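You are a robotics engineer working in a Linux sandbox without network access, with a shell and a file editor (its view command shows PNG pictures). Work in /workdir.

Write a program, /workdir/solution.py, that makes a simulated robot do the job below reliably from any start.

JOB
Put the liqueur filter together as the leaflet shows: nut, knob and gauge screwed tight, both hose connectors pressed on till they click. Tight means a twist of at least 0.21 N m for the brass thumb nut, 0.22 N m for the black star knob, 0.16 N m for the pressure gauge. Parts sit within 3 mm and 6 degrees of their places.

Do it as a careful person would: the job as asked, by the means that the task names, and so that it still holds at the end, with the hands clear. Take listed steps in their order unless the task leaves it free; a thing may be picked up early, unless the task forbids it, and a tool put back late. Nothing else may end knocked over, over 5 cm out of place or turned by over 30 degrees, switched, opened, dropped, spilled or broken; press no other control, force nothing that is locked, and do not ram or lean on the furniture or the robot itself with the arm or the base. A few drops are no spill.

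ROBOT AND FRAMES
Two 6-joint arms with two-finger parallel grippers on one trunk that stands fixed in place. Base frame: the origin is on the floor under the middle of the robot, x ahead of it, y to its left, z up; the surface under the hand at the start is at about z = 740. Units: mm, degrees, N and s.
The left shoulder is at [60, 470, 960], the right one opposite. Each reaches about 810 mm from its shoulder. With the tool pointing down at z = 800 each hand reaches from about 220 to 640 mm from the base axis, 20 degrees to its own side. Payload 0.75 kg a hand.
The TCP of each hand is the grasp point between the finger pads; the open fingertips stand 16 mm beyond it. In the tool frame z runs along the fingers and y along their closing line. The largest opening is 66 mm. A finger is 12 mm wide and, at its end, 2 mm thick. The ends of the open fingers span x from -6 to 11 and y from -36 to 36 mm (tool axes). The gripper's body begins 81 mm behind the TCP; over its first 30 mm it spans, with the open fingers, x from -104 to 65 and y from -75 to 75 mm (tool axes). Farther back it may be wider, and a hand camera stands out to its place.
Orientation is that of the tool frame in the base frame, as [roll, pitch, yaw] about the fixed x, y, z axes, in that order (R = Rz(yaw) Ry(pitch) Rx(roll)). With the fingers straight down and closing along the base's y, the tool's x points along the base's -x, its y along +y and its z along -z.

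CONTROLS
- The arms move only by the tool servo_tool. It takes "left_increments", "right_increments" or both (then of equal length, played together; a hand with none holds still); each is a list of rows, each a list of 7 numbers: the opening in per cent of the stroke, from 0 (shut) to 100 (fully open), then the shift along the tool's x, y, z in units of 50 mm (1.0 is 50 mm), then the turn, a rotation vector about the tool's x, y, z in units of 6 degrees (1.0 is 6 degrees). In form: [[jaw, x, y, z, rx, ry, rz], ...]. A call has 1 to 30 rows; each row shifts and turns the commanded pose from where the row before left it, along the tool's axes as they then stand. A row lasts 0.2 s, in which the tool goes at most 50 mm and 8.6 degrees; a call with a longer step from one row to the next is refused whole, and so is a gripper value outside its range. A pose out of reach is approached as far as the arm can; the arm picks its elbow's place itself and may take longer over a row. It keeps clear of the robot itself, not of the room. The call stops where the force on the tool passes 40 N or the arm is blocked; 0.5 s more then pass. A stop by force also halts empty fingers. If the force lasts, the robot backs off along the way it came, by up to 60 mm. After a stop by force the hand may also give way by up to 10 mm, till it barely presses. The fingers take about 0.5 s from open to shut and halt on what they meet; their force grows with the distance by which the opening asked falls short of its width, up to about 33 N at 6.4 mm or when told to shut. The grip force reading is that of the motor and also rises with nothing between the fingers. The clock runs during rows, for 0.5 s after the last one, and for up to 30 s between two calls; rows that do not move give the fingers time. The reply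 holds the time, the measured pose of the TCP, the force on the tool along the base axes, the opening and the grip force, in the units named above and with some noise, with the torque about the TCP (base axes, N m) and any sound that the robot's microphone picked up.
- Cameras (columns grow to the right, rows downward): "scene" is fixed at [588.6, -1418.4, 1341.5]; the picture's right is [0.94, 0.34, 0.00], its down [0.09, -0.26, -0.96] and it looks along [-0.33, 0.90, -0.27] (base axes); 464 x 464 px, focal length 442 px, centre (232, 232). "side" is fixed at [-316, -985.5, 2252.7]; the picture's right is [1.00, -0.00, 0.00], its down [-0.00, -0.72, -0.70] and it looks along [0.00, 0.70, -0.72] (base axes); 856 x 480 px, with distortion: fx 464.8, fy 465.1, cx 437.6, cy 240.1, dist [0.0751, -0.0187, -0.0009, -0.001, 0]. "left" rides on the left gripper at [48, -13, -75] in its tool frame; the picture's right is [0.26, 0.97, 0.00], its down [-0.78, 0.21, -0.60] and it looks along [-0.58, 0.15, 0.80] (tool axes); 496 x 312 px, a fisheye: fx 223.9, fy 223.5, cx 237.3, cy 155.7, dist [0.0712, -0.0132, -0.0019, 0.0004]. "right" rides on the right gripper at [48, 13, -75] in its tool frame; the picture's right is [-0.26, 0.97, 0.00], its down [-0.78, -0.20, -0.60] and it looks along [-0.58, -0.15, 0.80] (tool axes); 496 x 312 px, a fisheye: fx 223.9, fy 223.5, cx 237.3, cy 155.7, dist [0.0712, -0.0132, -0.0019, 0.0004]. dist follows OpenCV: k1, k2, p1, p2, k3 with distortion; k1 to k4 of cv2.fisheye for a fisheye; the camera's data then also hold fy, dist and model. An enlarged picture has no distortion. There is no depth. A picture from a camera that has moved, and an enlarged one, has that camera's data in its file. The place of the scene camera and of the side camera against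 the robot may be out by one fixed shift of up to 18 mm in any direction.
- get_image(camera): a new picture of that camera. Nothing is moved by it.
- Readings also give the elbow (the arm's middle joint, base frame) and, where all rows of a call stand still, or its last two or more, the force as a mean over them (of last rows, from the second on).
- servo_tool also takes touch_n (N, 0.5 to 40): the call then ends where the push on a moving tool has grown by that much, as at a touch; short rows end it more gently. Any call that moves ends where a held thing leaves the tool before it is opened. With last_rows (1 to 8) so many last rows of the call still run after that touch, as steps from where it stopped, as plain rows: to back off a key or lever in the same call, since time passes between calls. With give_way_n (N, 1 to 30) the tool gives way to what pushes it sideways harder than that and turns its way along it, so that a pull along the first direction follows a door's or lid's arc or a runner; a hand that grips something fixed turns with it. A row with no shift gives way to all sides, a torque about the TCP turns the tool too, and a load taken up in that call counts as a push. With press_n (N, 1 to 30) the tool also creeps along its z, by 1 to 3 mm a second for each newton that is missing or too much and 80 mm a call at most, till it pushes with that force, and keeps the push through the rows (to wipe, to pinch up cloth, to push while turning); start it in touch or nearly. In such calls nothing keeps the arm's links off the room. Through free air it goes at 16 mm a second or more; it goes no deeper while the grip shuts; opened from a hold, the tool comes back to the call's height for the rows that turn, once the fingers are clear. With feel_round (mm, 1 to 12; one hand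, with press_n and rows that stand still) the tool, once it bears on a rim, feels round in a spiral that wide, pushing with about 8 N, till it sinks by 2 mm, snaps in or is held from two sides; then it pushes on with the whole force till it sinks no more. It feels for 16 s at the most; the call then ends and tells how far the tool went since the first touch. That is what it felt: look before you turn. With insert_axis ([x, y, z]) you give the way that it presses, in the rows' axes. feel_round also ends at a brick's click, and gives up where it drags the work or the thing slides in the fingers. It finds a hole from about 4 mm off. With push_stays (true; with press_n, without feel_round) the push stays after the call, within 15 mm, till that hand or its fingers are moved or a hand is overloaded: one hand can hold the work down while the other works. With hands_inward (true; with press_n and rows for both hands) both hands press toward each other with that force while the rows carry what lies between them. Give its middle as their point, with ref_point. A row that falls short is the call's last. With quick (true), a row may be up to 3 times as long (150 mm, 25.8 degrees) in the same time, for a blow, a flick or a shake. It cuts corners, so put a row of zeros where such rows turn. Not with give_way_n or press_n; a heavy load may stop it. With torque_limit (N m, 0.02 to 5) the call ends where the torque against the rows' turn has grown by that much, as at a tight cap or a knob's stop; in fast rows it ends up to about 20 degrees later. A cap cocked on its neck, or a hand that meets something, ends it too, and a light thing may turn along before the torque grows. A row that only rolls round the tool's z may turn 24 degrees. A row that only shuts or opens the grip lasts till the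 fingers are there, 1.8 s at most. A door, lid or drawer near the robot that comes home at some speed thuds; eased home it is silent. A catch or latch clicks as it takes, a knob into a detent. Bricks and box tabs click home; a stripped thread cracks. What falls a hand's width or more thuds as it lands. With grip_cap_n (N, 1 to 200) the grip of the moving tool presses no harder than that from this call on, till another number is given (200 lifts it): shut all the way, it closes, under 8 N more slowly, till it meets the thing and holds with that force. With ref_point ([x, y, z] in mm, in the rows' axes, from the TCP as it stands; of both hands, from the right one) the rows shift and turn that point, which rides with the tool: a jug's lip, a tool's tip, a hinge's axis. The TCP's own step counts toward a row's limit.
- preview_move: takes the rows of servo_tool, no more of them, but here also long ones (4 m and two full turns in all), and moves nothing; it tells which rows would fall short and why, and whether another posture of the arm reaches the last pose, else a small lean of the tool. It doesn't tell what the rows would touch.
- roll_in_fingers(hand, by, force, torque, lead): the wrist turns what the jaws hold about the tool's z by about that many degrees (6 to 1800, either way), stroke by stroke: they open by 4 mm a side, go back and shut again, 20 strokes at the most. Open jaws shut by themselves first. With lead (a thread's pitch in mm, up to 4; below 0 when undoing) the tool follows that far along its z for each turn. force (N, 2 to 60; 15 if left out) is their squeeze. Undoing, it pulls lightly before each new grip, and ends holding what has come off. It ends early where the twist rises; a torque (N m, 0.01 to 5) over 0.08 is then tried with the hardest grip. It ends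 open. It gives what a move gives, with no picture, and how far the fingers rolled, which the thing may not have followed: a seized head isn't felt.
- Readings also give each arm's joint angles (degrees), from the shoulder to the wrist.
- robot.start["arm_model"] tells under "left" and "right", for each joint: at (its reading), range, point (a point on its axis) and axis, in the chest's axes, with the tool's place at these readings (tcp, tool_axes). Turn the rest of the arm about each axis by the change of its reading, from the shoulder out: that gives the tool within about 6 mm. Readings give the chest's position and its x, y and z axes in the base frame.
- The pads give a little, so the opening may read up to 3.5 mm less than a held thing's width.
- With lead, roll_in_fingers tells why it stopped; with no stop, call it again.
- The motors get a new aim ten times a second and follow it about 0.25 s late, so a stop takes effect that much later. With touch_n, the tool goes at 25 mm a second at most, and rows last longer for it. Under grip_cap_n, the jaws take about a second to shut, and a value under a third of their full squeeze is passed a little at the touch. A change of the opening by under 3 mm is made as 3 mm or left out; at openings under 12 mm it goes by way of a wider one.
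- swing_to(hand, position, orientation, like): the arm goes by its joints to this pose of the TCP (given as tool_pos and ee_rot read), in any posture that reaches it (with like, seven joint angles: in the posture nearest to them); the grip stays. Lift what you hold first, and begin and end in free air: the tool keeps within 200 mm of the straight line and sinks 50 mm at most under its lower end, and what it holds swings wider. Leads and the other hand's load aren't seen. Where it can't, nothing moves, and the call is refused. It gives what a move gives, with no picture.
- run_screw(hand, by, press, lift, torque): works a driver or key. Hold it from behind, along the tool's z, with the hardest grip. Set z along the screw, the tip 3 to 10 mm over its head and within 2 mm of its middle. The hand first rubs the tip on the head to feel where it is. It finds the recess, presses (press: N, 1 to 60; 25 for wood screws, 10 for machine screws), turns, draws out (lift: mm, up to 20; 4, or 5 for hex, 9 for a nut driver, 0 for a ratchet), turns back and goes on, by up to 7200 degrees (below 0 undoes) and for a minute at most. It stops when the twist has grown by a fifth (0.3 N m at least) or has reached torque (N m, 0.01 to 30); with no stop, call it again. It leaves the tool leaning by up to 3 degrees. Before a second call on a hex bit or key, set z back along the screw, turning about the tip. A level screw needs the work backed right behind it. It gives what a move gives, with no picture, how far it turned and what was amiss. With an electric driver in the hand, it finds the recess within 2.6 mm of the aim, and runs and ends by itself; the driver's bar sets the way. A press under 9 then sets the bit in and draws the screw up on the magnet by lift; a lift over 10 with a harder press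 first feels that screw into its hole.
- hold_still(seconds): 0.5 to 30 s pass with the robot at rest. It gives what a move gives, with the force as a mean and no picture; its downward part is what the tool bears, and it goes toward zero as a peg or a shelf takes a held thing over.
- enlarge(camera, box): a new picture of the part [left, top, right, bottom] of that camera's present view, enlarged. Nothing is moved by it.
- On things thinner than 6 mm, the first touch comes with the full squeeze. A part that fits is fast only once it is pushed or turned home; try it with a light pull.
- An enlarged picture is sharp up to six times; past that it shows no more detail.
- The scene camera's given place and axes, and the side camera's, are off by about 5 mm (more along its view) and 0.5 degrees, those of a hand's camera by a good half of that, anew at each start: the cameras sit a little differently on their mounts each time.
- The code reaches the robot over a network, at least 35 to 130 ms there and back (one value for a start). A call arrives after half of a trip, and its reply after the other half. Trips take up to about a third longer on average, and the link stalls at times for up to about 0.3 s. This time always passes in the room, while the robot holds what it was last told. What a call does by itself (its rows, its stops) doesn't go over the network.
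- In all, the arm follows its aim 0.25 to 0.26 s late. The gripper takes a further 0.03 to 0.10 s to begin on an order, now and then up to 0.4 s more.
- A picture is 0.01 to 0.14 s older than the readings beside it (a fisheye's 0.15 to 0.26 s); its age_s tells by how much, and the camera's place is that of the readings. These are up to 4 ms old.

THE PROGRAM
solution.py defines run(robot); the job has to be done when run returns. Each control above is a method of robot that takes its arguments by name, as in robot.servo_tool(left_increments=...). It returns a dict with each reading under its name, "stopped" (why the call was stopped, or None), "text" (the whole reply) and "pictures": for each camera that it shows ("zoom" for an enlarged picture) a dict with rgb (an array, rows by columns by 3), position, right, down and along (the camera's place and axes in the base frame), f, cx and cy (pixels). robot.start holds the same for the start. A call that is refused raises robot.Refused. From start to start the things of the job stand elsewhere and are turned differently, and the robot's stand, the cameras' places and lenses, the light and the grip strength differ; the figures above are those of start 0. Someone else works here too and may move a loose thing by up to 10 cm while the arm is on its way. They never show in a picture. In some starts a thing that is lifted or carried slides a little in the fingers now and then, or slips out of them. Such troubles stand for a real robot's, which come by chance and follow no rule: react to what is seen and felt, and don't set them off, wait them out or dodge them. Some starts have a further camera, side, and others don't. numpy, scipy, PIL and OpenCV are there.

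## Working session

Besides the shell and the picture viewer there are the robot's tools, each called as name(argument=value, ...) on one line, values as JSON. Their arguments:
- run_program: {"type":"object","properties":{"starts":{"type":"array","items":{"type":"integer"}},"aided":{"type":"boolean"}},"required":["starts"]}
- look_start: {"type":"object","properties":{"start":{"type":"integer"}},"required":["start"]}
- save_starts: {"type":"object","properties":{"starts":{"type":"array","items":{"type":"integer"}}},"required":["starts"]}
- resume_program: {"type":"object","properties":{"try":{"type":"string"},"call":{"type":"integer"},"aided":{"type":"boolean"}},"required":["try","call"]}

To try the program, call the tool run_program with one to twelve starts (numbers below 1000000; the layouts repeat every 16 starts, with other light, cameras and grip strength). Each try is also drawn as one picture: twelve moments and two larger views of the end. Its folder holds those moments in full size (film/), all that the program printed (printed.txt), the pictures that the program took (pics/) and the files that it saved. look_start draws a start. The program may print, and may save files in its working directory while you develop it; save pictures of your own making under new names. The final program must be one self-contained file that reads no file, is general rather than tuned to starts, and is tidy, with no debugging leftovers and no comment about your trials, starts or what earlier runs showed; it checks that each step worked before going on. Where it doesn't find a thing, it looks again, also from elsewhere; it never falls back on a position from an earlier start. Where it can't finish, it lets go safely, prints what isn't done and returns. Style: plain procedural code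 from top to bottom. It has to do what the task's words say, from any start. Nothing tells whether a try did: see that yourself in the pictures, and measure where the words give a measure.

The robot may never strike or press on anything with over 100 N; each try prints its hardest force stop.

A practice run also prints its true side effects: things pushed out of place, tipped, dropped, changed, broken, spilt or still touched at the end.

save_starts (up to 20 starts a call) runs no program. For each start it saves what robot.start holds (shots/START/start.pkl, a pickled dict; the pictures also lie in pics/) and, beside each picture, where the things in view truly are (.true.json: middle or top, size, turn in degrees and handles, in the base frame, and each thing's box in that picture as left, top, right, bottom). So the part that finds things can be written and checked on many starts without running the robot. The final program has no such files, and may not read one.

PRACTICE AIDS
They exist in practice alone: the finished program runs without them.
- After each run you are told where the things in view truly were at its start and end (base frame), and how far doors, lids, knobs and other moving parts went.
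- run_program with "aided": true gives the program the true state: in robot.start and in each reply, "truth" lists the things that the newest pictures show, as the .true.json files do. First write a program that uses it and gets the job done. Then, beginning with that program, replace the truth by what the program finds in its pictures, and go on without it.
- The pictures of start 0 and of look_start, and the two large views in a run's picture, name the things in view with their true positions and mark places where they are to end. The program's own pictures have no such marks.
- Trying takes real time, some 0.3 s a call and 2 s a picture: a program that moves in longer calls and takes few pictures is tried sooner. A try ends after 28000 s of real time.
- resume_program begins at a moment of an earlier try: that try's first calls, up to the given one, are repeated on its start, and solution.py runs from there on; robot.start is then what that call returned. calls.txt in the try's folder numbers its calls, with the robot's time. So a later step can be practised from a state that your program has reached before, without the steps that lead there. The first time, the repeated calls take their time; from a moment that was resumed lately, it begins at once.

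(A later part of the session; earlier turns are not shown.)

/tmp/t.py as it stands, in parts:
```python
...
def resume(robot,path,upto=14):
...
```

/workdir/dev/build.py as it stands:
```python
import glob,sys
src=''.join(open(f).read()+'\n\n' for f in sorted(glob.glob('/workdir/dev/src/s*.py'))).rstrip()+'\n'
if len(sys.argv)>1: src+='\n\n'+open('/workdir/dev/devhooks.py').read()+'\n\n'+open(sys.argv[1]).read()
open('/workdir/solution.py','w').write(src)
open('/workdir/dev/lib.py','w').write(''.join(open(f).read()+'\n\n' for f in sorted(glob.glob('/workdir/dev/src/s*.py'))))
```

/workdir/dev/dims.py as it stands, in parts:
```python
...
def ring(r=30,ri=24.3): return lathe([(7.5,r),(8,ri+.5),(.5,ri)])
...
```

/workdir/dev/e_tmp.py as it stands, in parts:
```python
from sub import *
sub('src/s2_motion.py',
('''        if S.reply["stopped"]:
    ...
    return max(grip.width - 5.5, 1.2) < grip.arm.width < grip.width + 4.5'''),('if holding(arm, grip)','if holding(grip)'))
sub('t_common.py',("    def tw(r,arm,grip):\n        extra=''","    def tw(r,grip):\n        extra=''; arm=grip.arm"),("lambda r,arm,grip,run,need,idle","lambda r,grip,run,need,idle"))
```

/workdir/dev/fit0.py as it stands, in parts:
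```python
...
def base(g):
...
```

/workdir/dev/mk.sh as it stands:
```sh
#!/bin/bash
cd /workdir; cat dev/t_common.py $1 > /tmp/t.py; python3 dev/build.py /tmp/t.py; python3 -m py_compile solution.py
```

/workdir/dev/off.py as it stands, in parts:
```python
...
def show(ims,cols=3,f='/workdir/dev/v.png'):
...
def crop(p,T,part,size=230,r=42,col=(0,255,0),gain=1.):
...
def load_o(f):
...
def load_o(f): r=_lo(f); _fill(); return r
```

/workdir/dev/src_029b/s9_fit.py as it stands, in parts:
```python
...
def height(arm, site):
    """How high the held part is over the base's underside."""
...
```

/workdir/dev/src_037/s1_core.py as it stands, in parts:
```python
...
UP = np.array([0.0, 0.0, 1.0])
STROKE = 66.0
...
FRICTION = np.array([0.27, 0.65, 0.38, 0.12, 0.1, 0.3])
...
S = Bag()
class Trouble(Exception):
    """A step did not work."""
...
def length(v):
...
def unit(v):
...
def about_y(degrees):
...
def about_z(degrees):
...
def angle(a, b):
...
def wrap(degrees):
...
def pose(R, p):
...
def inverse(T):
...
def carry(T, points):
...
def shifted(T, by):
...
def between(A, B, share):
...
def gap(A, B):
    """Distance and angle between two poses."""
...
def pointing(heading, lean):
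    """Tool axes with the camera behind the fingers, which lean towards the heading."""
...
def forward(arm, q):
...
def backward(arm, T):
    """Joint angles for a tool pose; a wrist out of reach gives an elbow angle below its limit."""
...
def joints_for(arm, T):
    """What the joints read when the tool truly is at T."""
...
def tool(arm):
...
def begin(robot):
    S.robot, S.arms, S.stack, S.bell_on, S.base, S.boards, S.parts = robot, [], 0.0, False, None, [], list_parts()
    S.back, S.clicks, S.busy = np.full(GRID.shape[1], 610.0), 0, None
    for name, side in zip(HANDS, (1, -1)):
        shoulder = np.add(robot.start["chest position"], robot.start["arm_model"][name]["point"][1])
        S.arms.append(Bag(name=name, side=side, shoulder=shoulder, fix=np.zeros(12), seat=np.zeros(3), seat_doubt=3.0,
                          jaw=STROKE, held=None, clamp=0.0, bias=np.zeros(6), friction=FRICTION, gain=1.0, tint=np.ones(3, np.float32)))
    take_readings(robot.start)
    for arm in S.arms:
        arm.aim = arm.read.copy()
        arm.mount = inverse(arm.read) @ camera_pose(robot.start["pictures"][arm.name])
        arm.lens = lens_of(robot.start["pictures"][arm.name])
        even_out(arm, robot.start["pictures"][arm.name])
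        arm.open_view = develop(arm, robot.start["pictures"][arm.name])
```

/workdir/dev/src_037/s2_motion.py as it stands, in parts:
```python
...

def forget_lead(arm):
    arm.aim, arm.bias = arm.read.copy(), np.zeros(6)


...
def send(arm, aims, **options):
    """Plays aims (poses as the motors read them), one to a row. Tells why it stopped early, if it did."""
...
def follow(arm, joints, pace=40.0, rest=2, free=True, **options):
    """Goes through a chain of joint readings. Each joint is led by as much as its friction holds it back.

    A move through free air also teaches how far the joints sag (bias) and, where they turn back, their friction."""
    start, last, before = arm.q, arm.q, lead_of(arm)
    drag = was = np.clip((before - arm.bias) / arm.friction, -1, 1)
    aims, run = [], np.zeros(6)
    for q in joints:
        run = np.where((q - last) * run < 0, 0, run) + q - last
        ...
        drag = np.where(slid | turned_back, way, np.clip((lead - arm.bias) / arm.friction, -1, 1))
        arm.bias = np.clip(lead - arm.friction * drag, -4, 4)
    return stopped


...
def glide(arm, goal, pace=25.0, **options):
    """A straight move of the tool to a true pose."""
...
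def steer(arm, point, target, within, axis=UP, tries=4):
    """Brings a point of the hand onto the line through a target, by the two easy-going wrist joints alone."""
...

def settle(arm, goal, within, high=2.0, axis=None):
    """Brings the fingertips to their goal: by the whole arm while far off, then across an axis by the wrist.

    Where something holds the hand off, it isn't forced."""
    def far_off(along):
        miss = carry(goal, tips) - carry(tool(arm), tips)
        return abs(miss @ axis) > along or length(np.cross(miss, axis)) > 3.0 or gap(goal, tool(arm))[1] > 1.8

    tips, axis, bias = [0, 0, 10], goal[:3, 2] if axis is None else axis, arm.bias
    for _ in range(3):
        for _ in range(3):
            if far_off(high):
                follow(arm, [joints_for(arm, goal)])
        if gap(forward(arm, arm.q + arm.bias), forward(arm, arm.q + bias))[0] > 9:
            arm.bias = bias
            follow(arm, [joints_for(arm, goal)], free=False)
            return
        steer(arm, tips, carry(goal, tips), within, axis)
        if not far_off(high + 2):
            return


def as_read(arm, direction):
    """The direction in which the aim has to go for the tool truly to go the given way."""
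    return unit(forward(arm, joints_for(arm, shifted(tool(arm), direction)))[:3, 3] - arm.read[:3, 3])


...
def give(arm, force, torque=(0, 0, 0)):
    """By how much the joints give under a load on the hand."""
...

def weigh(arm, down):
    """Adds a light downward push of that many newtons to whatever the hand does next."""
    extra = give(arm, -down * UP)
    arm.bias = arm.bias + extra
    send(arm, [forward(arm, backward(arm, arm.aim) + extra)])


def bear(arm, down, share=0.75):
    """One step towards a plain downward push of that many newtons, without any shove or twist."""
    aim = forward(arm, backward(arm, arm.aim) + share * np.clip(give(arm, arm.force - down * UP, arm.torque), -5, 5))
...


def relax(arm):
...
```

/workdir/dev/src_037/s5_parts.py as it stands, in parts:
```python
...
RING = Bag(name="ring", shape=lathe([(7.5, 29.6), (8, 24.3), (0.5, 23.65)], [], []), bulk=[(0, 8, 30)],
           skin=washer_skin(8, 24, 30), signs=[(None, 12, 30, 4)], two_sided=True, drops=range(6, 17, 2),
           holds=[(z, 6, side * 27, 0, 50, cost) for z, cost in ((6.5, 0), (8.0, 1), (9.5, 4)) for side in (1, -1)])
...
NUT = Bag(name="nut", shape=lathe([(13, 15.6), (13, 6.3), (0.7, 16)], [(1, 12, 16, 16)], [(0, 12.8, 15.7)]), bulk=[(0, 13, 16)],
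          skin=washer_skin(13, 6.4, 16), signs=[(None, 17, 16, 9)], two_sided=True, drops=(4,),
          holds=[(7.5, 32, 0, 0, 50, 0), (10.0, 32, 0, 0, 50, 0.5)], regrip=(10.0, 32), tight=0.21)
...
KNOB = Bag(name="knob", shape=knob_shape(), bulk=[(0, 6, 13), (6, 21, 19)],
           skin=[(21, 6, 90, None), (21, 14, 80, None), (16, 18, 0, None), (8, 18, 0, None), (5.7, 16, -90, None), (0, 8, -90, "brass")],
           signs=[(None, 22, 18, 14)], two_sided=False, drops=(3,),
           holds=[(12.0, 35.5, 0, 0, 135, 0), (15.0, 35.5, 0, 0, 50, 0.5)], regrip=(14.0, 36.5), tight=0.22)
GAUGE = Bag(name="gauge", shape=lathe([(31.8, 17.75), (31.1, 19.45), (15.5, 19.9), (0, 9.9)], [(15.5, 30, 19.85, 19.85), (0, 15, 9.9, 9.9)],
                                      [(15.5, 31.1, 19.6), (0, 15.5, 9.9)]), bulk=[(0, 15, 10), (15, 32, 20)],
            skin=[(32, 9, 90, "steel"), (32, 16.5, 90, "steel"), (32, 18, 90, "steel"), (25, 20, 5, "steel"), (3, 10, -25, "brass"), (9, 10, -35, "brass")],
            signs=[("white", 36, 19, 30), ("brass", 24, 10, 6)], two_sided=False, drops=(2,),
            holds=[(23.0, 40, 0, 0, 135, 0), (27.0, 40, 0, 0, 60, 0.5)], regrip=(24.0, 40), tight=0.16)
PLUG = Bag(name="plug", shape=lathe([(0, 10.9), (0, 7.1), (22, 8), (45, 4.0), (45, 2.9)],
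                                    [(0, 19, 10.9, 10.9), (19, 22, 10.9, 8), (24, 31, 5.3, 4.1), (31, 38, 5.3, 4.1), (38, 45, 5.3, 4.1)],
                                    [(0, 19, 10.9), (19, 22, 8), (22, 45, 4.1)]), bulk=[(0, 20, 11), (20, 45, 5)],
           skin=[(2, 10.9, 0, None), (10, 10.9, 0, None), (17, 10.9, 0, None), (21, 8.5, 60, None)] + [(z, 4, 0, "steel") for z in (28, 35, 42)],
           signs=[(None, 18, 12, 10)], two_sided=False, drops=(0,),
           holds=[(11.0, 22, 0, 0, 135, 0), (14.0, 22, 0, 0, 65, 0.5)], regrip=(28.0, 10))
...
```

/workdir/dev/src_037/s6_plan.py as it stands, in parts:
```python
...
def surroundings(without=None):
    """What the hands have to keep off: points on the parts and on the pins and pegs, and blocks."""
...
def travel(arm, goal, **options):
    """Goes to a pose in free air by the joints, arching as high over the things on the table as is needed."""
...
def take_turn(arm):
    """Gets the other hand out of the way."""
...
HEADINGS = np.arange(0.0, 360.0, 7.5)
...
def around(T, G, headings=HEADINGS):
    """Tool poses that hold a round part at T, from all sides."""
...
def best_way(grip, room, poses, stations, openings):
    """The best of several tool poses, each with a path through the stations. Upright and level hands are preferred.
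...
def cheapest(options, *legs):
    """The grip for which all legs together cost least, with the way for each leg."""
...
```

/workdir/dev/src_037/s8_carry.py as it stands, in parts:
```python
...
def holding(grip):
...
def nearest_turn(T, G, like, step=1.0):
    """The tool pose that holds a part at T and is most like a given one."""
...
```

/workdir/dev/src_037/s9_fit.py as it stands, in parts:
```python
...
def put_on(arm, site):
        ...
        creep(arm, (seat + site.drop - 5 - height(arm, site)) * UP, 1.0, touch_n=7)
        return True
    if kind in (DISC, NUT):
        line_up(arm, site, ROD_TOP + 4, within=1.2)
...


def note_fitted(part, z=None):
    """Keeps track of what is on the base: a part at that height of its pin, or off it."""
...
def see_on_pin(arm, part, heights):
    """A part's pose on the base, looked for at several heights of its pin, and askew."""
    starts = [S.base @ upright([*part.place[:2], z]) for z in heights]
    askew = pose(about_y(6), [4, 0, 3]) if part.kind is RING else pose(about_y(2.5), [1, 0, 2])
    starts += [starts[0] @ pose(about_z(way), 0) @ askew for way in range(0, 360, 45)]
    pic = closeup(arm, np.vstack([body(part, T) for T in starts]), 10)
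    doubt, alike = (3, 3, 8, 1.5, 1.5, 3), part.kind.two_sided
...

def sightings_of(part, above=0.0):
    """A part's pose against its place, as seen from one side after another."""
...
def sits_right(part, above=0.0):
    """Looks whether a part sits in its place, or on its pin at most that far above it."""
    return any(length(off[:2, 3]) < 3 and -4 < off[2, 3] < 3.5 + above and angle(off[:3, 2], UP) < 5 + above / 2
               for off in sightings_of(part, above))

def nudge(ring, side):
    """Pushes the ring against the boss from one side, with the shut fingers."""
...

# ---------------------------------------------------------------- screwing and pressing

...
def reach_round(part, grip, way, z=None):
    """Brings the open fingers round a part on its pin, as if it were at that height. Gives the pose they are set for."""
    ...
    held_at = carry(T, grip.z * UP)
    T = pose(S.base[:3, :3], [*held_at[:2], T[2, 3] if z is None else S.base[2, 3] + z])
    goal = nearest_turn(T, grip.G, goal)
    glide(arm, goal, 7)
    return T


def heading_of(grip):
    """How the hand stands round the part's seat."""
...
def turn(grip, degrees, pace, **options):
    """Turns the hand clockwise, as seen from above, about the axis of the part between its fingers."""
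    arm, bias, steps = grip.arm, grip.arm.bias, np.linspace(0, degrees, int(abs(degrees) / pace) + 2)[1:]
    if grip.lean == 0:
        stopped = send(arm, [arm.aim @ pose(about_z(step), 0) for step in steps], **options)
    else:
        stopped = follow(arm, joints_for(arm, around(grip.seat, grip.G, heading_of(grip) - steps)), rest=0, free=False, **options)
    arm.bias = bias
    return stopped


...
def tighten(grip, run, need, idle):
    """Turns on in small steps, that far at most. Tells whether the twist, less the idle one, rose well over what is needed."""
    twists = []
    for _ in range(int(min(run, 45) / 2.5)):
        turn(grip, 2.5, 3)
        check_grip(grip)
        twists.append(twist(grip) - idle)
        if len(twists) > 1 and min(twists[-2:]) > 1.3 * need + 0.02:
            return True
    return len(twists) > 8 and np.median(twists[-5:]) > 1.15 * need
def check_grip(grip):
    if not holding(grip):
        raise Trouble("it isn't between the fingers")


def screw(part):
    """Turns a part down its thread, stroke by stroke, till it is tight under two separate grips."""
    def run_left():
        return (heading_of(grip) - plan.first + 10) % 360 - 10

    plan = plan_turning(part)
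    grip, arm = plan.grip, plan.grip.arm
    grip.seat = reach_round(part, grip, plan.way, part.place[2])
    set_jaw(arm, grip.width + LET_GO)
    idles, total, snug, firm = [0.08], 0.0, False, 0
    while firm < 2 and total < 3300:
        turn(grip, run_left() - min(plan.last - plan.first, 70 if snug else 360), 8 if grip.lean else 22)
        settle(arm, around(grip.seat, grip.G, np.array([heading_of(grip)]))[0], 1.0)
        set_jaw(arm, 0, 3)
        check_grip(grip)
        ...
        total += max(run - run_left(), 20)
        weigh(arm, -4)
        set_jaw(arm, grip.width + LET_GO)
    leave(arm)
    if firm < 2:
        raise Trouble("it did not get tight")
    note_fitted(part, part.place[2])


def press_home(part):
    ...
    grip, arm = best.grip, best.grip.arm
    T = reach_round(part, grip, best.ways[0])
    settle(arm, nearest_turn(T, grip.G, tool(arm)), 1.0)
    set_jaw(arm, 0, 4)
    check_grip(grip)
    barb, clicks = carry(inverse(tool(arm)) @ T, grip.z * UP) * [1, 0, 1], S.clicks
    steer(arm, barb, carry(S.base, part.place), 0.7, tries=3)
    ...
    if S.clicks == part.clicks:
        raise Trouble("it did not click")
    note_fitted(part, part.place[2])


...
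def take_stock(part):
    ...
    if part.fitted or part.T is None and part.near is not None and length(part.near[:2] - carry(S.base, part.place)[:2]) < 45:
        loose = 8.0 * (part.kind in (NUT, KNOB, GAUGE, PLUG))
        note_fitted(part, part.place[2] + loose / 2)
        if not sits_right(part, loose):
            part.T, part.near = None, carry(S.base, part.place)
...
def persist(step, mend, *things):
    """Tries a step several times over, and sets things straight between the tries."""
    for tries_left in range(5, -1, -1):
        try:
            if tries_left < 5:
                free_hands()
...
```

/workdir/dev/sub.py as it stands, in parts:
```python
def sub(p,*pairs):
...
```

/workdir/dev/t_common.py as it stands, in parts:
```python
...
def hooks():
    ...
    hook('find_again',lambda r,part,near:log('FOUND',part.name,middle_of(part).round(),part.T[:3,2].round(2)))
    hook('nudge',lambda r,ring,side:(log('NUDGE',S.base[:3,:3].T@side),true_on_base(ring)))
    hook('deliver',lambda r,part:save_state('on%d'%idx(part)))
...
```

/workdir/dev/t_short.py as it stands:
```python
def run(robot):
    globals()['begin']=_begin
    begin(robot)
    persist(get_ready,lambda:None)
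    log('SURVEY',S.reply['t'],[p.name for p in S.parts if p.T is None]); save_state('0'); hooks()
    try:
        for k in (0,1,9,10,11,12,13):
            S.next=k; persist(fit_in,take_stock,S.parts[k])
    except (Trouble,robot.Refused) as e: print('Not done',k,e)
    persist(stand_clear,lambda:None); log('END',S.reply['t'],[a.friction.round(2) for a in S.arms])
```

```bash
cd /workdir; cat dev/src/s5_parts.py; cat dev/g3.py | head -40
```

```text
# ---------------------------------------------------------------- the loose parts

BOARD, LOOK, LET_GO = 9.0, 65.0, 9.0
BOARDS = [((125, 120), []), ((125, 85), [(x, y) for x in (-82, 82) for y in (-40, 40)])]


def lathe(rims, walls, solids):
    """A round part's edges: rims (z, radius), walls (z0, z1, r0, r1) and solids (z0, z1, radius)."""
    return shape_of([(0, 0, *rim) for rim in rims], [(0, 0, *wall) for wall in walls], (), [(0, 0, *s) for s in solids])


def knob_shape():
    shape = lathe((), (), [(5.9, 17.8, 17.1), (17.8, 20.8, 14.4)])
    lobes = 1 + 0.05 * np.cos(np.radians(36 * np.arange(60)))
    rims = [circle(r * lobes, z, 60) for z, r in ((5.9, 18.05), (17.8, 18.0), (20.8, 15.2))]
    shape.points = np.vstack(rims)
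    shape.tangents = np.vstack([unit(np.roll(rim, -1, 0) - np.roll(rim, 1, 0)) for rim in rims])
    return shape


def washer_skin(height, inner, outer):
    faces = [(z, inner + share * (outer - inner), facing, None) for z, facing in ((height, 90), (0, -90)) for share in (0.3, 0.75)]
    return faces + [(height / 2, outer, 0, None)]


# bulk: round sections (z0, z1, radius). skin: rings (z, radius, upward slant of the normal, colour if not the part's own).
# signs: patches of colour that give it away (colour, height over the table, radius, z in the part).
# holds: (z, width, offset from the axis, least and most lean, cost). drops: by how much it may be let go above its place.
# regrip: z and width of the hold by which it is screwed or pressed home. tight: the twist that it needs.
RING = Bag(name="ring", shape=lathe([(7.5, 29.6), (8, 24.3), (0.5, 23.65)], [], []), bulk=[(0, 8, 30)],
           skin=washer_skin(8, 24, 30), signs=[(None, 12, 30, 4)], two_sided=True, drops=range(6, 17, 2),
           holds=[(z, 6, side * 27, 0, 50, cost) for z, cost in ((6.5, 0), (8.0, 1), (9.5, 4)) for side in (1, -1)])
DISC = Bag(name="disc", shape=lathe([(9.7, 21.8), (0.3, 21.8), (10, 6.45)], [(1, 9, 21.85, 21.85)], [(0, 9.7, 21.75)]), bulk=[(0, 10, 22)],
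           skin=washer_skin(10, 6.4, 22), signs=[(None, 15, 22, 7)], two_sided=True, drops=range(2, 71, 6),
           holds=[(6.5, 44, 0, 0, 50, 0), (8.0, 44, 0, 0, 50, 0.5), (9.5, 44, 0, 0, 50, 2)])
NUT = Bag(name="nut", shape=lathe([(13, 15.6), (13, 6.3), (0.7, 16)], [(1, 12, 16, 16)], [(0, 12.8, 15.7)]), bulk=[(0, 13, 16)],
          skin=washer_skin(13, 6.4, 16), signs=[(None, 17, 16, 9)], two_sided=True, drops=(4,),
          holds=[(7.5, 32, 0, 0, 50, 0), (10.0, 32, 0, 0, 50, 0.5)], regrip=(10.0, 32), tight=0.21)
BELL = Bag(name="bell", shape=lathe([(110.5, 14), (110.55, 3.6), (95.3, 14), (92.95, 28.55), (90, 28.6), (4.5, 28.65), (0, 28.5)],
                                    [(96, 110, 14, 14), (5, 89, 28.5, 28.5)], [(90, 110.5, 14), (90, 92.95, 28.55)]),
           bulk=[(0, 93, 28.6), (93, 111, 14)],
           skin=[(111, 10, 90, "steel"), (107, 14, 0, "steel"), (100, 14, 0, "steel"), (94, 19, 75, "steel"), (92, 26, 60, "steel")]
           + [(z, 28.6, 0, "glass") for z in (16, 36, 56, 76)] + [(2.5, 28.6, 0, "steel")],
           signs=[("steel", 104, 28, 96), ("glass", 34, 32, 48)], two_sided=False, drops=(0,),
           holds=[(105.5, 28, 0, 0, 60, 0.5), (62.0, 57, 0, 55, 135, 3)])
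KNOB = Bag(name="knob", shape=knob_shape(), bulk=[(0, 6, 13), (6, 21, 19)],
           skin=[(21, 6, 90, None), (21, 14, 80, None), (16, 18, 0, None), (8, 18, 0, None), (5.7, 16, -90, None), (0, 8, -90, "brass")],
           signs=[(None, 22, 18, 14)], two_sided=False, drops=(3,),
           holds=[(12.0, 35.5, 0, 0, 135, 0), (15.0, 35.5, 0, 0, 50, 0.5)], regrip=(14.0, 36.5), tight=0.22)
GAUGE = Bag(name="gauge", shape=lathe([(31.8, 17.75), (31.1, 19.45), (15.5, 19.9), (0, 9.9)], [(15.5, 30, 19.85, 19.85), (0, 15, 9.9, 9.9)],
                                      [(15.5, 31.1, 19.6), (0, 15.5, 9.9)]), bulk=[(0, 15, 10), (15, 32, 20)],
            skin=[(32, 9, 90, "steel"), (32, 16.5, 90, "steel"), (32, 18, 90, "steel"), (25, 20, 5, "steel"), (3, 10, -25, "brass"), (9, 10, -35, "brass")],
            signs=[("white", 36, 19, 30), ("brass", 24, 10, 6)], two_sided=False, drops=(2,),
            holds=[(23.0, 40, 0, 0, 135, 0), (27.0, 40, 0, 0, 60, 0.5)], regrip=(24.0, 40), tight=0.16)
PLUG = Bag(name="plug", shape=lathe([(0, 10.9), (0, 7.1), (22, 8), (45, 4.0), (45, 2.9)],
                                    [(0, 19, 10.9, 10.9), (19, 22, 10.9, 8), (24, 31, 5.3, 4.1), (31, 38, 5.3, 4.1), (38, 45, 5.3, 4.1)],
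                                    [(0, 19, 10.9), (19, 22, 8), (22, 45, 4.1)]), bulk=[(0, 20, 11), (20, 45, 5)],
           skin=[(2, 10.9, 0, None), (10, 10.9, 0, None), (17, 10.9, 0, None), (21, 8.5, 60, None)] + [(z, 4, 0, "steel") for z in (28, 35, 42)],
           signs=[(None, 18, 12, 10)], two_sided=False, drops=(0,),
           holds=[(11.0, 22, 0, 0, 135, 0), (14.0, 22, 0, 0, 65, 0.5)], regrip=(28.0, 10))


def list_parts():
    """The parts in the leaflet's order, each with its place on the base and the height from which it goes on."""
    rows = [("red seal ring", RING, "coral", (0, 0, PLATE + 2), ROD_TOP + 12)]
    for k, colour in enumerate(("sky", "brown", "sky", "yellow", "sky", "white", "sky")):
        name = "blue spacer disc" if colour == "sky" else colour + " filter pad"
        rows.append((name, DISC, colour, (0, 0, BOSS + 10 * k), ROD_TOP + 12))
    rows += [("brass thumb nut", NUT, "brass", (0, 0, BOSS + 70), ROD_TOP + 12),
             ("clear filter bell", BELL, "steel", (0, 0, PLATE + 10), ROD_TOP + 12),
             ("black star knob", KNOB, "black", (0, 0, PLATE + 121), ROD_TOP + 12),
             ("pressure gauge", GAUGE, "white", (*STUD, PLATE + 2), PLATE + 35)]
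    rows += [(colour + " hose connector", PLUG, colour, (*NIPPLE[colour], PLATE + 2), PLATE + 35) for colour in NIPPLE]
    return [Bag(name=name, kind=kind, colour=colour, place=np.array(place, float), hover=hover, T=None, near=None, fitted=False, shunned=[])
            for name, kind, colour, place, hover in rows]
from off import *
import glob,time
def attempt(f,k,above):
    p,d=load_o(f); part=S.parts[k]; lib.closeup=lambda *a:p; R=[]
    f0=lib.fit_part
    def fp(*a): R.append(f0(*a)); return R[-1]
    lib.fit_part=fp; t=time.time(); T=see_on_pin(p.arm,part,np.arange(part.place[2],part.place[2]+above+5,4)); lib.fit_part=f0
    b=max(R,key=lambda s:s.merit); c=[t for t in d['truth'] if t['name']==part.name]
    print(f[8:],part.name,'OK ' if T is not None else 'no ','m%.2f s%.2f c%.2f n%d'%(b.merit,b.score,b.colour,b.count),(carry(inverse(S.base),b.T[:3,3])-part.place).round(1),round(angle(b.T[:3,2],UP),1),'t%.1f'%(time.time()-t))
r='../runs/028_start32/o%s.p'
for n,k,a in (('0399_pin',8,4),('0479_pin',8,0),('0516_pin',9,0),('0547_pin',10,4),('0615_pin',10,0),('0642_pin',11,4),('0818_pin',11,0),('0850_pin',12,4),('0866_pin',12,0),('0904_pin',13,4),('0925_pin',13,0)): attempt(r%n,k,a)
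print('absent')
for n,ks in (('0478_base',(9,10,11,12,13)),('0515_base',(10,11,12,13)),('0614_base',(11,12,13)),('0640_base',(12,13)),('0817_base',(12,13)),('0865_base',(13,)),('0479_pin',(9,10)),('0516_pin',(10,)),('0642_pin',(13,)),('0615_pin',(12,))):
    for k in ks: attempt(r%n,k,4)
fs=sorted(glob.glob('../runs/027_start32/o*_pin.p'))
for j,f in enumerate(fs[1:9]): attempt(f,j+1,0)
```

```bash
cd /workdir; ls runs/037_start153/o0[01]*.jpg | head -20; python3 dev/mont.py 3 496 runs/037_start153/o010*_base.jpg runs/037_start153/o0118_pin.jpg runs/037_start153/o0129_pin.jpg
```

```text
runs/037_start153/o0092_look.jpg
runs/037_start153/o0094_look.jpg
runs/037_start153/o0100_hand.jpg
runs/037_start153/o0103_base.jpg
runs/037_start153/o0105_hand.jpg
runs/037_start153/o0117_base.jpg
runs/037_start153/o0118_pin.jpg
runs/037_start153/o0128_base.jpg
runs/037_start153/o0129_pin.jpg
runs/037_start153/o0139_base.jpg
runs/037_start153/o0140_pin.jpg
runs/037_start153/o0152_base.jpg
runs/037_start153/o0153_pin.jpg
runs/037_start153/o0167_base.jpg
runs/037_start153/o0168_pin.jpg
runs/037_start153/o0170_base.jpg
runs/037_start153/o0171_pin.jpg
runs/037_start153/o0173_base.jpg
runs/037_start153/o0174_pin.jpg
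```

View /workdir/dev/v.png

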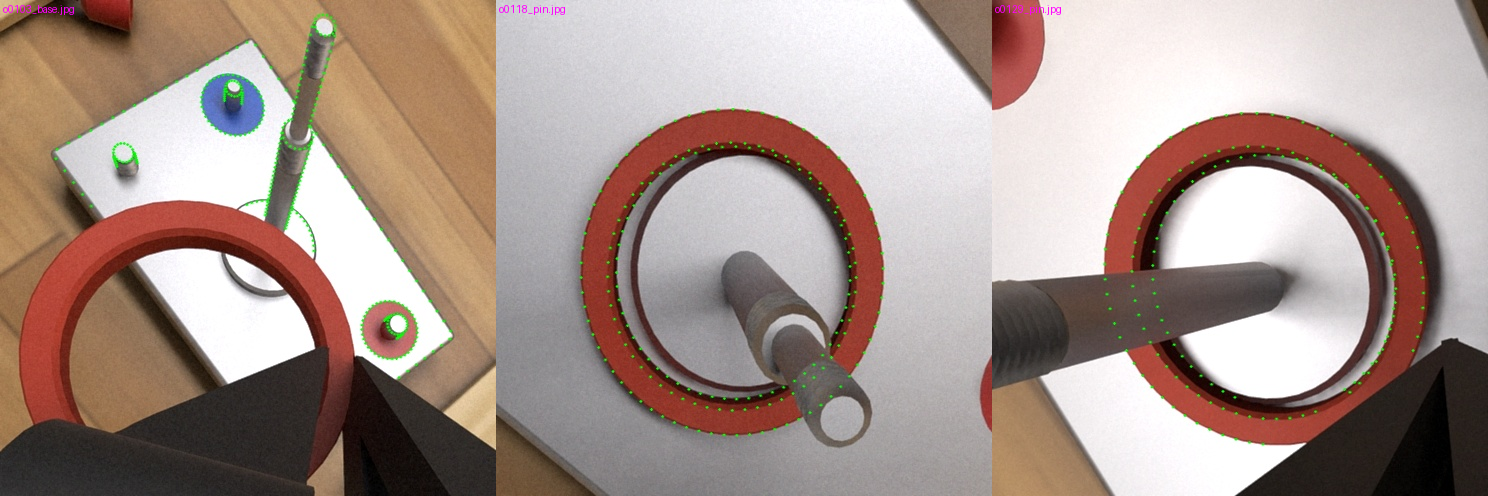

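```bash
cd /workdir/dev; cat > /tmp/e1.py <<'E'
import sys; sys.path.insert(0,'/workdir/dev')
from sub import *
sub('src/s1_core.py',("jaw=STROKE, held=None, clamp=0.0, bias=np.zeros(6), friction=FRICTION,","jaw=STROKE, held=None, clamp=0.0, friction=FRICTION,"),
 ("        arm.aim = arm.read.copy()\n","        forget_lead(arm)\n"))
sub('src/s2_motion.py',
 ("    arm.aim, arm.bias = arm.read.copy(), np.zeros(6)\n","    arm.aim, arm.bias, arm.push = arm.read.copy(), np.zeros(6), 0\n"),
 ("""    A move through free air also teaches how far the joints sag (bias) and, where they turn back, their friction.\"\"\"""",
  """    A move through free air also teaches how far the joints sag (bias) and, where they turn back, their friction.
    More lead than these can account for means that the aim isn't where it is reckoned to be.\"\"\""""),
 ("        arm.bias = np.clip(lead - arm.friction * drag, -4, 4)\n",
  "        sag = lead - arm.friction * drag\n        arm.bias = sag / max(1.0, abs(sag).max() / 1.5)\n        arm.aim = forward(arm, arm.q + arm.bias + arm.friction * drag)\n"))
between('src/s2_motion.py','def settle(','def as_read(','''def settle(arm, goal, within, high=2.0, axis=None):
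    """Brings the fingertips to their goal: by the whole arm while far off, then across an axis by the wrist.

    Where something holds the hand off, it isn't forced. Tells by how far the goal is missed."""
    def miss():
        return carry(goal, tips) - carry(tool(arm), tips)

    def far_off(along):
        return abs(miss() @ axis) > along or length(np.cross(miss(), axis)) > 3.0 or gap(goal, tool(arm))[1] > 1.8

    tips, axis = [0, 0, 10], goal[:3, 2] if axis is None else axis
    for _ in range(3):
        for _ in range(3):
            if far_off(high) and length(arm.force) < 12:
                follow(arm, [joints_for(arm, goal)])
        if length(arm.force) >= 12:
            relax(arm)
            break
        steer(arm, tips, carry(goal, tips), within, axis)
        if not far_off(high + 2):
            break
    return length(miss())


''')
between('src/s2_motion.py','def weigh(','def bear(','''def weigh(arm, down):
    """Makes the hand push down with that many newtons through whatever it does next."""
    if down != arm.push:
        extra = give(arm, (arm.push - down) * UP)
        arm.bias, arm.push = arm.bias + extra, down
        send(arm, [forward(arm, backward(arm, arm.aim) + extra)])


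''')
E
python3 /tmp/e1.py; grep -n "settle(" src/*.py; cd ..; grep -h -B2 -A4 "settle<screw<fit_in" runs/037_start14[58]/log.txt | awk '{print}' | cut -c1-110 | sed -n 200,250p
```

```text
src/s2_motion.py:100:def settle(arm, goal, within, high=2.0, axis=None):
src/s8_carry.py:143:    settle(arm, goal, 1.0, high=1.2)
src/s8_carry.py:222:            settle(arm, shifted(way.T, 5 * UP), 1.5)
src/s9_fit.py:133:    settle(arm, shifted(end, 13 * side), 1.5, high=1.0, axis=UP)
src/s9_fit.py:256:        settle(arm, around(grip.seat, grip.G, np.array([heading_of(grip)]))[0], 1.0)
src/s9_fit.py:284:    settle(arm, nearest_turn(T, grip.G, tool(arm)), 1.0)
  821 1294s r weigh<screw<fit_in r1 T[  2.5   0.2 171.9] F[-1. -1.  5.] Tz0.12 w36.4  
  822 1294s r turn<tighten<screw r1 T[  2.2   0.3 171.8] F[-1. -4.  9.] Tz-0.22 w36.4  
TWIST 0.23 q6 0.21 hand 47.9 T [-0.05  0.19  0.24] F [-0.6 -3.6  9.3] yaw -100 z 895 base -100
--
  839 1303s r set_jaw<screw<fit_in r3 T[  1.1   0.4 169. ] F[1. 0. 0.] Tz-0.05 w45.6  
  840 1304s r turn<screw<fit_in r2 T[  2.1   1.  167.6] F[3. 4. 1.] Tz0.03 w45.6  
  841 1305s r settle<screw<fit_in r3 T[  2.3  -0.1 167. ] F[ 0.  0. -1.] Tz0.05 w45.6  
  842 1307s r settle<screw<fit_in r3 T[  3.1  -0.1 172.7] F[ 2.  2. -1.] Tz-0.05 w45.6  
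  843 1308s r steer<settle<screw r2 T[  1.4   0.5 174.1] F[ 2.  4. -0.] Tz-0.02 w45.6  
  844 1308s r steer<settle<screw r2 T[  2.3  -0.2 177.2] F[-1. -1. -0.] Tz-0.05 w45.6  
  845 1310s r settle<screw<fit_in r3 T[  1.7   0.9 177.2] F[-1. -1.  0.] Tz-0.11 w45.6  
  846 1311s r settle<screw<fit_in r3 T[  1.6   2.  174. ] F[-0. -0.  1.] Tz0.02 w45.6  
  847 1312s r settle<screw<fit_in r3 T[  2.1   0.5 170. ] F[0. 0. 1.] Tz0.04 w45.6  
  848 1314s r set_jaw<screw<fit_in r3 T[  2.    0.2 170. ] F[-2. -2.  2.] Tz0.09 w37.1  
  849 1314s r weigh<screw<fit_in r1 T[  2.    0.3 169.9] F[-2. -2.  6.] Tz0.12 w37.1  
  850 1315s r turn<tighten<screw r1 T[  1.6   0.3 169.7] F[-3. -4.  3.] Tz-0.39 w37.1  
TWIST 0.43 q6 0.40 hand 47.6 T [0.14 0.11 0.42] F [-2.7 -3.8  3.4] yaw -110 z 895 base -100
--
  910 1402s r set_jaw<screw<fit_in r3 T[66.8 31.7 61.1] F[ 3.  2. -1.] Tz0.08 w49.6  
  911 1408s r turn<screw<fit_in r27 T[65.2 38.1 61.2] F[-5. -4.  1.] Tz0.06 w49.6  
  912 1409s r settle<screw<fit_in r3 T[65.6 37.9 59.6] F[ 5.  3. -1.] Tz-0.02 w49.6  
  913 1410s r settle<screw<fit_in r3 T[66.2 33.3 60.3] F[ 5.  4. -1.] Tz-0.00 w49.6  
  914 1412s r set_jaw<screw<fit_in r3 T[66.2 33.1 60.4] F[ 1.  2. -3.] Tz-0.01 w38.4  
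  915 1412s r weigh<screw<fit_in r1 T[66.2 33.1 60.4] F[ 0.  1. -1.] Tz0.06 w38.4  
  916 1419s r turn<screw<fit_in r19 T[67.4 31.1 60.1] F[7. 7. 0.] Tz-0.16 w38.8  
TWIST 0.07 q6 0.16 hand 50.5 T [-0.23 -0.25  0.07] F [7.3 7.2 0. ] 
--
  918 1421s r set_jaw<screw<fit_in r3 T[67.9 31.  64.1] F[ 3.  3. -2.] Tz-0.03 w48.6  
  919 1427s r turn<screw<fit_in r27 T[65.  37.1 64.3] F[-5. -4.  0.] Tz0.05 w48.6  
  920 1428s r settle<screw<fit_in r3 T[66.5 36.4 62.5] F[ 5.  3. -1.] Tz-0.04 w48.6  
  921 1430s r steer<settle<screw r2 T[66.  35.  62.4] F[ 6.  4. -2.] Tz-0.00 w48.6  
  922 1431s r set_jaw<screw<fit_in r3 T[66.5 35.  62.4] F[ 3.  2. -0.] Tz0.03 w38.4  
  923 1432s r weigh<screw<fit_in r1 T[66.5 35.  62.4] F[5. 3. 4.] Tz0.07 w38.4  
  924 1439s r turn<screw<fit_in r19 T[68.7 30.2 62. ] F[ 5.  4. -1.] Tz-0.03 w38.4  
--
  926 1442s r set_jaw<screw<fit_in r3 T[68.4 28.7 62.5] F[ 3.  2. -2.] Tz0.03 w49.3  
  927 1447s r turn<screw<fit_in r25 T[66.3 37.1 64.1] F[-4. -3.  0.] Tz0.05 w49.3  
  928 1448s r settle<screw<fit_in r3 T[65.7 37.3 64.2] F[-4. -3.  0.] Tz-0.04 w49.3  
  929 1450s r settle<screw<fit_in r3 T[66.4 33.8 61.8] F[-1. -1.  0.] Tz-0.00 w49.3  
  930 1450s r steer<settle<screw r2 T[66.9 33.1 59.1] F[-5. -3.  0.] Tz0.02 w49.3  
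  931 1452s r steer<settle<screw r2 T[65.3 34.8 57.6] F[ 2.  2. -0.] Tz-0.01 w49.3  
  932 1452s r steer<settle<screw r2 T[66.7 33.9 57.5] F[-3. -2. -0.] Tz0.02 w49.3  
  933 1454s r settle<screw<fit_in r3 T[64.7 36.1 64.5] F[-1. -1. -1.] Tz-0.04 w49.3  
  934 1455s r settle<screw<fit_in r3 T[65.9 34.9 58.7] F[ 5.  4. -1.] Tz0.03 w49.3  
  935 1456s r settle<screw<fit_in r3 T[68.  33.8 62.4] F[ 1.  1. -1.] Tz-0.01 w49.3  
  936 1457s r steer<settle<screw r2 T[64.9 36.  66. ] F[ 2.  1. -1.] Tz-0.04 w49.3  
  937 1458s r steer<settle<screw r2 T[65.3 35.9 63.6] F[ 6.  4. -2.] Tz0.00 w49.3  
  938 1459s r steer<settle<screw r2 T[65.7 35.5 63.7] F[ 5.  3. -0.] Tz-0.01 w49.3  
  939 1460s r set_jaw<screw<fit_in r3 T[66.3 35.3 64.1] F[ 2.  2. -0.] Tz-0.11 w38.1  
--
  1116 1574s r set_jaw<screw<fit_in r3 T[67.4 32.2 63.4] F[ 1.  0. -1.] Tz-0.07 w49.3  
```

```bash
cd /workdir/dev; cat > /tmp/e2.py <<'E'
import sys; sys.path.insert(0,'/workdir/dev')
from sub import *
sub('src/s2_motion.py',
 ("Where something holds the hand off, it isn't forced. Tells by how far the goal is missed.","Where something holds the hand off, it isn't forced. Tells whether it got there or nearly."),
 ("""            relax(arm)
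            break
        steer(arm, tips""","""            nearly = length(miss()) < 5
            relax(arm)
            return nearly
        steer(arm, tips"""),
 ("    return length(miss())\n","    return True\n"))
sub('src/s5_parts.py',
 ("# regrip: z and width of the hold by which it is screwed or pressed home. tight: the twist that it needs.\n",
  "# regrip: z and width of the hold by which it is screwed or pressed home. tight: the twist that it needs.\n"),
 ("BOARDS = [((125, 120), []), ((125, 85), [(x, y) for x in (-82, 82) for y in (-40, 40)])]\n",
  "BOARDS = [((125, 120), []), ((125, 85), [(x, y) for x in (-82, 82) for y in (-40, 40)])]\n"))
sub('src/s9_fit.py',
 ("""    askew = pose(about_y(6), [4, 0, 3]) if part.kind is RING else pose(about_y(2.5), [1, 0, 2])
    starts += [starts[0] @ pose(about_z(way), 0) @ askew for way in range(0, 360, 45)]
""","""    askew = [(6, 4, 3), (10, 9, 5), (10, 15, 5)] if part.kind is RING else [(2.5, 1, 2)] + [(7, 0, 7)] * (part.kind is PLUG)
    starts += [starts[0] @ pose(about_z(way), 0) @ pose(about_y(tilt), [out, 0, up]) for tilt, out, up in askew for way in range(0, 360, 45)]
"""),
 ("any(length(off[:2, 3]) < 3 and -4","any(length(off[:2, 3]) < 3 + above / 2 and -4"),
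 )
between('src/s9_fit.py','def nudge(','# ---------------------------------------------------------------- screwing','''def nudge(ring, side, far):
    """Pushes the ring against the boss from that far out on one side, the shut fingers sliding on the plate."""
    room, tips = surroundings(ring), np.array([[x, y, 16] for x in (-3.5, 7.5) for y in (-2.5, 2.5)])
    corners = pose(pointing(np.repeat(HEADINGS, 7), np.tile([-50, -35, -20, 0, 20, 35, 50], len(HEADINGS))), 0)
    reach = carry(corners, tips)
    middle = reach.mean(1)
    poses = shifted(corners, S.base[:3, 3] - middle + side * (29 - ((reach - middle[:, None]) @ side).min(1))[:, None])
    poses[:, 2, 3] = S.base[2, 3] + ring.place[2] + 2 - reach[..., 2].min(1)
    best = cheapest([Bag(arm=arm, width=2, cost=0) for arm in S.arms], lambda grip: best_way(
        grip, room, poses, lambda poses: [poses] + [shifted(poses, far * side + up * UP) for up in (0, 20, 45)], [(0, 3, 0)]))
    if best is None:
        raise Trouble("no way was found to push it into its seat")
    arm, start = best.grip.arm, shifted(best.ways[0].T, far * side)
    take_turn(arm)
    arm.jaw = 0.0
    travel(arm, shifted(start, 45 * UP))
    glide(arm, start, 8)
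    settle(arm, start, 1.5, axis=UP)
    weigh(arm, 5)
    glide(arm, shifted(start, -(far + 6) * side), 2, free=False, touch_n=12)
    weigh(arm, 0)
    glide(arm, shifted(start, 45 * UP), 12)


def seat_ring(ring):
    """Pushes the ring over while it hangs on the boss."""
    for _ in range(4):
        off = next(sightings_of(ring), None)
        if off is None:
            break
        low_side = off[:3, 3] + 25 * off[:3, 2]
        if length(low_side[:2]) < 2.4 and off[2, 3] < 2.5:
            return
        nudge(ring, S.base[:3, :3] @ unit(low_side * [1, 1, 0]), 9 + length(off[:2, 3]))
    raise Trouble("it doesn't go into its seat")


''')
sub('src/s9_fit.py',
 ("""    \"\"\"Brings the open fingers round a part on its pin, as if it were at that height. Gives the pose they are set for.\"\"\"""",
  """    \"\"\"Brings the open fingers round a part on its pin, as if it were at that height, and notes the seat they are set for.\"\"\""""),
 ("""    T = pose(S.base[:3, :3], [*held_at[:2], T[2, 3] if z is None else S.base[2, 3] + z])
    goal = nearest_turn(T, grip.G, goal)
    glide(arm, goal, 7)
    return T
""","""    grip.seat = pose(S.base[:3, :3], [*held_at[:2], T[2, 3] if z is None else S.base[2, 3] + z])
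    glide(arm, nearest_turn(grip.seat, grip.G, goal), 7)
    centre(grip)


def centre(grip):
    if not settle(grip.arm, nearest_turn(grip.seat, grip.G, tool(grip.arm)), 1.0):
        raise Trouble("the fingers don't get round it")
"""),
 ("""    arm, bias, steps = grip.arm, grip.arm.bias, np.linspace(0, degrees, int(abs(degrees) / pace) + 2)[1:]
    if grip.lean == 0:
        stopped = send(arm, [arm.aim @ pose(about_z(step), 0) for step in steps], **options)
    else:
        stopped = follow(arm, joints_for(arm, around(grip.seat, grip.G, heading_of(grip) - steps)), rest=0, free=False, **options)
    arm.bias = bias
    return stopped
""","""    arm, steps = grip.arm, np.linspace(0, degrees, int(abs(degrees) / pace) + 2)[1:]
    if grip.lean == 0:
        return send(arm, [arm.aim @ pose(about_z(step), 0) for step in steps], **options)
    return follow(arm, joints_for(arm, around(grip.seat, grip.G, heading_of(grip) - steps)), rest=0, free=False, **options)
"""),
 ("""    twists = []
    for _ in range(int(min(run, 45) / 2.5)):
        turn(grip, 2.5, 3)
        check_grip(grip)
""","""    twists = []
    weigh(grip.arm, 4)
    for _ in range(int(min(run, 45) / 2.5)):
        if turn(grip, 2.5, 3) or length(grip.arm.force) > 20:
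            return False
        check_grip(grip)
"""),
 ("""    if not holding(grip):
        raise Trouble("it isn't between the fingers")
""","""    drift = carry(inverse(grip.seat) @ tool(grip.arm) @ grip.G, grip.z * UP)
    if not holding(grip) or length(drift[:2]) > 8:
        raise Trouble("it isn't between the fingers")
"""),
 ("        return (heading_of(grip) - plan.first + 10) % 360 - 10\n","        return span / 2 + wrap(heading_of(grip) - plan.first - span / 2)\n"),
 ("""    grip, arm = plan.grip, plan.grip.arm
    grip.seat = reach_round(part, grip, plan.way, part.place[2])
""","""    grip, arm, span = plan.grip, plan.grip.arm, plan.last - plan.first
    reach_round(part, grip, plan.way, part.place[2])
"""),
 ("""        turn(grip, run_left() - min(plan.last - plan.first, 70 if snug else 360), 8 if grip.lean else 22)
        settle(arm, around(grip.seat, grip.G, np.array([heading_of(grip)]))[0], 1.0)
""","""        if turn(grip, run_left() - min(span, 70 if snug else 360), 8 if grip.lean else 22) and length(arm.force) > 12:
            raise Trouble("the hand was stopped on its way round it")
        centre(grip)
"""),
 ("        weigh(arm, -4)\n","        weigh(arm, 0)\n"),
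 ("""        raise Trouble("it did not get tight")
    note_fitted(part, part.place[2])
""","""        raise Trouble("it did not get tight")
"""),
 ("""    T = reach_round(part, grip, best.ways[0])
    settle(arm, nearest_turn(T, grip.G, tool(arm)), 1.0)
""","""    reach_round(part, grip, best.ways[0])
"""),
 ("carry(inverse(tool(arm)) @ T, grip.z * UP) * [1, 0, 1]","carry(inverse(tool(arm)) @ grip.seat, grip.z * UP) * [1, 0, 1]"),
 ("""        raise Trouble("it did not click")
    note_fitted(part, part.place[2])
""","""        raise Trouble("it did not click")
"""),
 ("loose = 8.0 * (part.kind in (NUT, KNOB, GAUGE, PLUG))\n        note_fitted(part, part.place[2] + loose / 2)\n        if not sits_right(part, loose):",
  "loose = 8.0 * (part.kind in (NUT, KNOB, GAUGE, PLUG))\n        note_fitted(part, part.place[2] + loose / 2)\n        if next(sightings_of(part), None) is None if part.kind is RING else not sits_right(part, loose):"),
 ("""        screw(part)
    if not sits_right""","""        screw(part)
    note_fitted(part, part.place[2])
    if not sits_right"""),
 ("""    for tries_left in range(5, -1, -1):
        try:
            if tries_left < 5:""","""    for tries_left in range(7, -1, -1):
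        try:
            if tries_left < 7:"""),
 )
E
python3 /tmp/e2.py; grep -h "turn<screw" ../runs/03[57]*/log.txt | grep "row " | grep -v "torque grew" | cut -c1-230 | head -20;  grep -h "turn<tighten" ../runs/03[57]*/log.txt | grep "row " | cut -c1-230 | head
```

```text
  1837 2536s l turn<screw<fit_in r9 T[31.5 50.2 65.1] F[-9. 12.  6.] Tz0.38 w49.0 row 5 (left hand): the force on the tool passed its limit at 46 N (the readings are from a 
  1007 1555s l turn<tighten<screw r2 T[54.2 63.3 62.9] F[-3.  3.  4.] Tz-0.12 w0.0 row 2 (left hand): the held thing left the tool; the commanded pose is now the measured on 
  983 1268s l turn<tighten<screw r1 T[64.1 37.3 58.2] F[-4.  4. -0.] Tz0.13 w39.5 row 1 (left hand): the force on the tool passed its limit at 40 N (the readings are from a 
  985 1270s l turn<tighten<screw r3 T[62.1 43.2 58. ] F[1. 0. 0.] Tz0.05 w39.6 row 3 (left hand): the arm was blocked; the commanded pose is now the measured one 
```

```bash
cd /workdir/dev; cat > /tmp/e3.py <<'E'
import sys; sys.path.insert(0,'/workdir/dev')
from sub import *
sub('src/s9_fit.py',
 ("""        if turn(grip, run_left() - min(span, 70 if snug else 360), 8 if grip.lean else 22) and length(arm.force) > 12:
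""","""        stopped = turn(grip, run_left() - min(span, 70 if snug else 360), 8 if grip.lean else 22)
        if stopped and "out of reach" not in stopped:
"""),
 ("        if next(sightings_of(part), None) is None if part.kind is RING else not sits_right(part, loose):\n",
  "        on_pin = next(sightings_of(part), None) is not None if part.kind is RING else sits_right(part, loose)\n        if not on_pin:\n"))
sub('t_common.py',("lambda r,ring,side:","lambda r,ring,side,far:"))
E
python3 /tmp/e3.py; cd ..; python3 dev/build.py; cd dev; cat > n6.py <<'E'
from off import *
import glob,time
def attempt(f,k,above):
    p,d=load_o(f); part=S.parts[k]; lib.closeup=lambda *a:p; R=[]
    f0=lib.polish
    def fp(*a): R.append(f0(*a)); return R[-1]
    lib.polish=fp; t=time.time(); T=see_on_pin(p.arm,part,np.arange(part.place[2],part.place[2]+above+5,4)); lib.polish=f0
    c=[t for t in d['truth'] if t['name']==part.name]
    if R: b=R[-1]; print(f[8:],part.name,'OK ' if T is not None else 'no ','m%.2f s%.2f e%.2f n%d'%(b.merit,b.score,b.edges,b.count),(carry(inverse(S.base),b.T[:3,3])-part.place).round(1),round(angle(b.T[:3,2],UP),1),'t%.1f'%(time.time()-t),c and (c[0]['centre'][2],c[0]['tilt'])); return crop(p,b.T,part,330)
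    print(f[8:],part.name,T is not None and ((carry(inverse(S.base),T[:3,3])-part.place).round(1),round(angle(T[:3,2],UP),1)),'t%.1f'%(time.time()-t))
if __name__=='__main__':
    ims=[attempt('../runs/037_start145/o%s_pin.p'%n,k,4) for n in (1317,1328) for k in (12,13)]
    for n in ('0118','0129','0140'): attempt('../runs/037_start153/o%s_pin.p'%n,0,0)
    show(ims,4)
E
python3 n6.py; grep -n "PIN.*conn" ../runs/037_start145/log.txt | cut -c1-200
```

```text
037_start145/o1317_pin.p red hose connector no  m0.00 s0.00 e0.00 n0 [0. 0. 0.] 0.0 t0.1 (789.0, 2)
037_start145/o1317_pin.p blue hose connector OK  m0.26 s0.56 e0.49 n107 [-0.1  0.1  6.7] 6.9 t0.3 (795.0, 7)
037_start145/o1328_pin.p red hose connector no  m0.00 s0.00 e0.00 n0 [0. 0. 0.] 0.0 t0.0 (789.0, 2)
037_start145/o1328_pin.p blue hose connector OK  m0.30 s0.56 e0.52 n114 [-0.3  0.4  6.1] 6.9 t0.3 (795.0, 7)
037_start153/o0118_pin.p red seal ring (array([1.5, 1.9, 3.6]), np.float64(5.7)) t0.3
037_start153/o0129_pin.p red seal ring (array([0.9, 1. , 2. ]), np.float64(3.6)) t0.3
037_start153/o0140_pin.p red seal ring (array([3. , 1.8, 2.3]), np.float64(5.9)) t0.3
1264:PIN red hose connector m0.21 s0.59 (array([ 0.1, -0.2,  7. ]), np.float64(1.9)) err[-0.4  1.1 -0.6] tilt 1.9/2 true on base [-67.1 -28.   56. ]
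1283:PIN red hose connector m0.21 s0.56 (array([-0.4,  0.3,  2.2]), np.float64(3.7)) err[-1.6  0.1  1.7] tilt 3.7/3 true on base [-67.1 -28.   49. ]
1316:PIN blue hose connector m0.14 s0.31 None 
1323:PIN blue hose connector m0.38 s0.73 (array([-0.1,  0.3,  7.8]), np.float64(7.3)) err[-0.9  2.2  1.1] tilt 7.3/7 true on base [ 64.4 -31.1  55. ]
1327:PIN blue hose connector m0.16 s0.34 None 
1334:PIN blue hose connector m0.37 s0.70 (array([-0.3,  0.4,  7. ]), np.float64(7.3)) err[-1.2  2.3  0.3] tilt 7.3/7 true on base [ 64.4 -31.1  55. ]
1338:PIN blue hose connector m0.27 s0.53 (array([0. , 0.4, 6.8]), np.float64(7.1)) err[-1.1  2.4  0.1] tilt 7.1/7 true on base [ 64.4 -31.1  55. ]
1357:PIN blue hose connector m0.47 s0.80 (array([0.1, 0.4, 0.6]), np.float64(2.5)) err[-1.3  2.6  0.1] tilt 2.5/3 true on base [ 65.5 -29.4  49. ]
```

```bash
cd /workdir/dev; cat > n7.py <<'E'
from off import *
import glob,time
n=fp=0
for run in sorted(glob.glob('../runs/037_*/')):
    for f in sorted(glob.glob(run+'o*_base.p'))[-22:]:
        p,d=load_o(f); lib.closeup=lambda *a:p
        for k in (12,13):
            part=S.parts[k]
            if part.T is not None and length(carry(inverse(S.base),part.T[:3,3])-part.place)>30 and k not in d['held']:
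                T=see_on_pin(p.arm,part,np.arange(part.place[2],part.place[2]+13,4)); n+=1
                if T is not None: fp+=1; print(f,k,(carry(inverse(S.base),T[:3,3])-part.place).round(1))
print(n,fp)
E
python3 n7.py; cd ..; dev/mk.sh dev/t_short.py; cat dev/t_res.py; grep -n "STATE" runs/037_start153/log.txt | head -3
```

```text
../runs/037_start147/o1912_base.p 13 [ 0.5  1.7 -2.2]
../runs/037_start153/o0959_base.p 13 [3.  1.7 7.4]
../runs/037_start155/o0737_base.p 13 [ 4.4 -3.2  4.3]
../runs/037_start158/o1156_base.p 13 [-0.6  1.8  0.2]
412 4
def run(robot): resume(robot,'027_start32/state_on8.pkl',upto=14)
2:STATE 0 call 90
27:STATE on0 call 113
229:STATE 1 call 411
```

```bash
cd /workdir; cat > dev/t_res.py <<'E'
_ls=load_state
def load_state(robot,path):
    _ls(robot,path)
    for a in S.arms: vars(a).setdefault('push',0)
def run(robot): resume(robot,'037_start153/state_on0.pkl',upto=1)
E
dev/mk.sh dev/t_res.py
```

```text
(no output)
```

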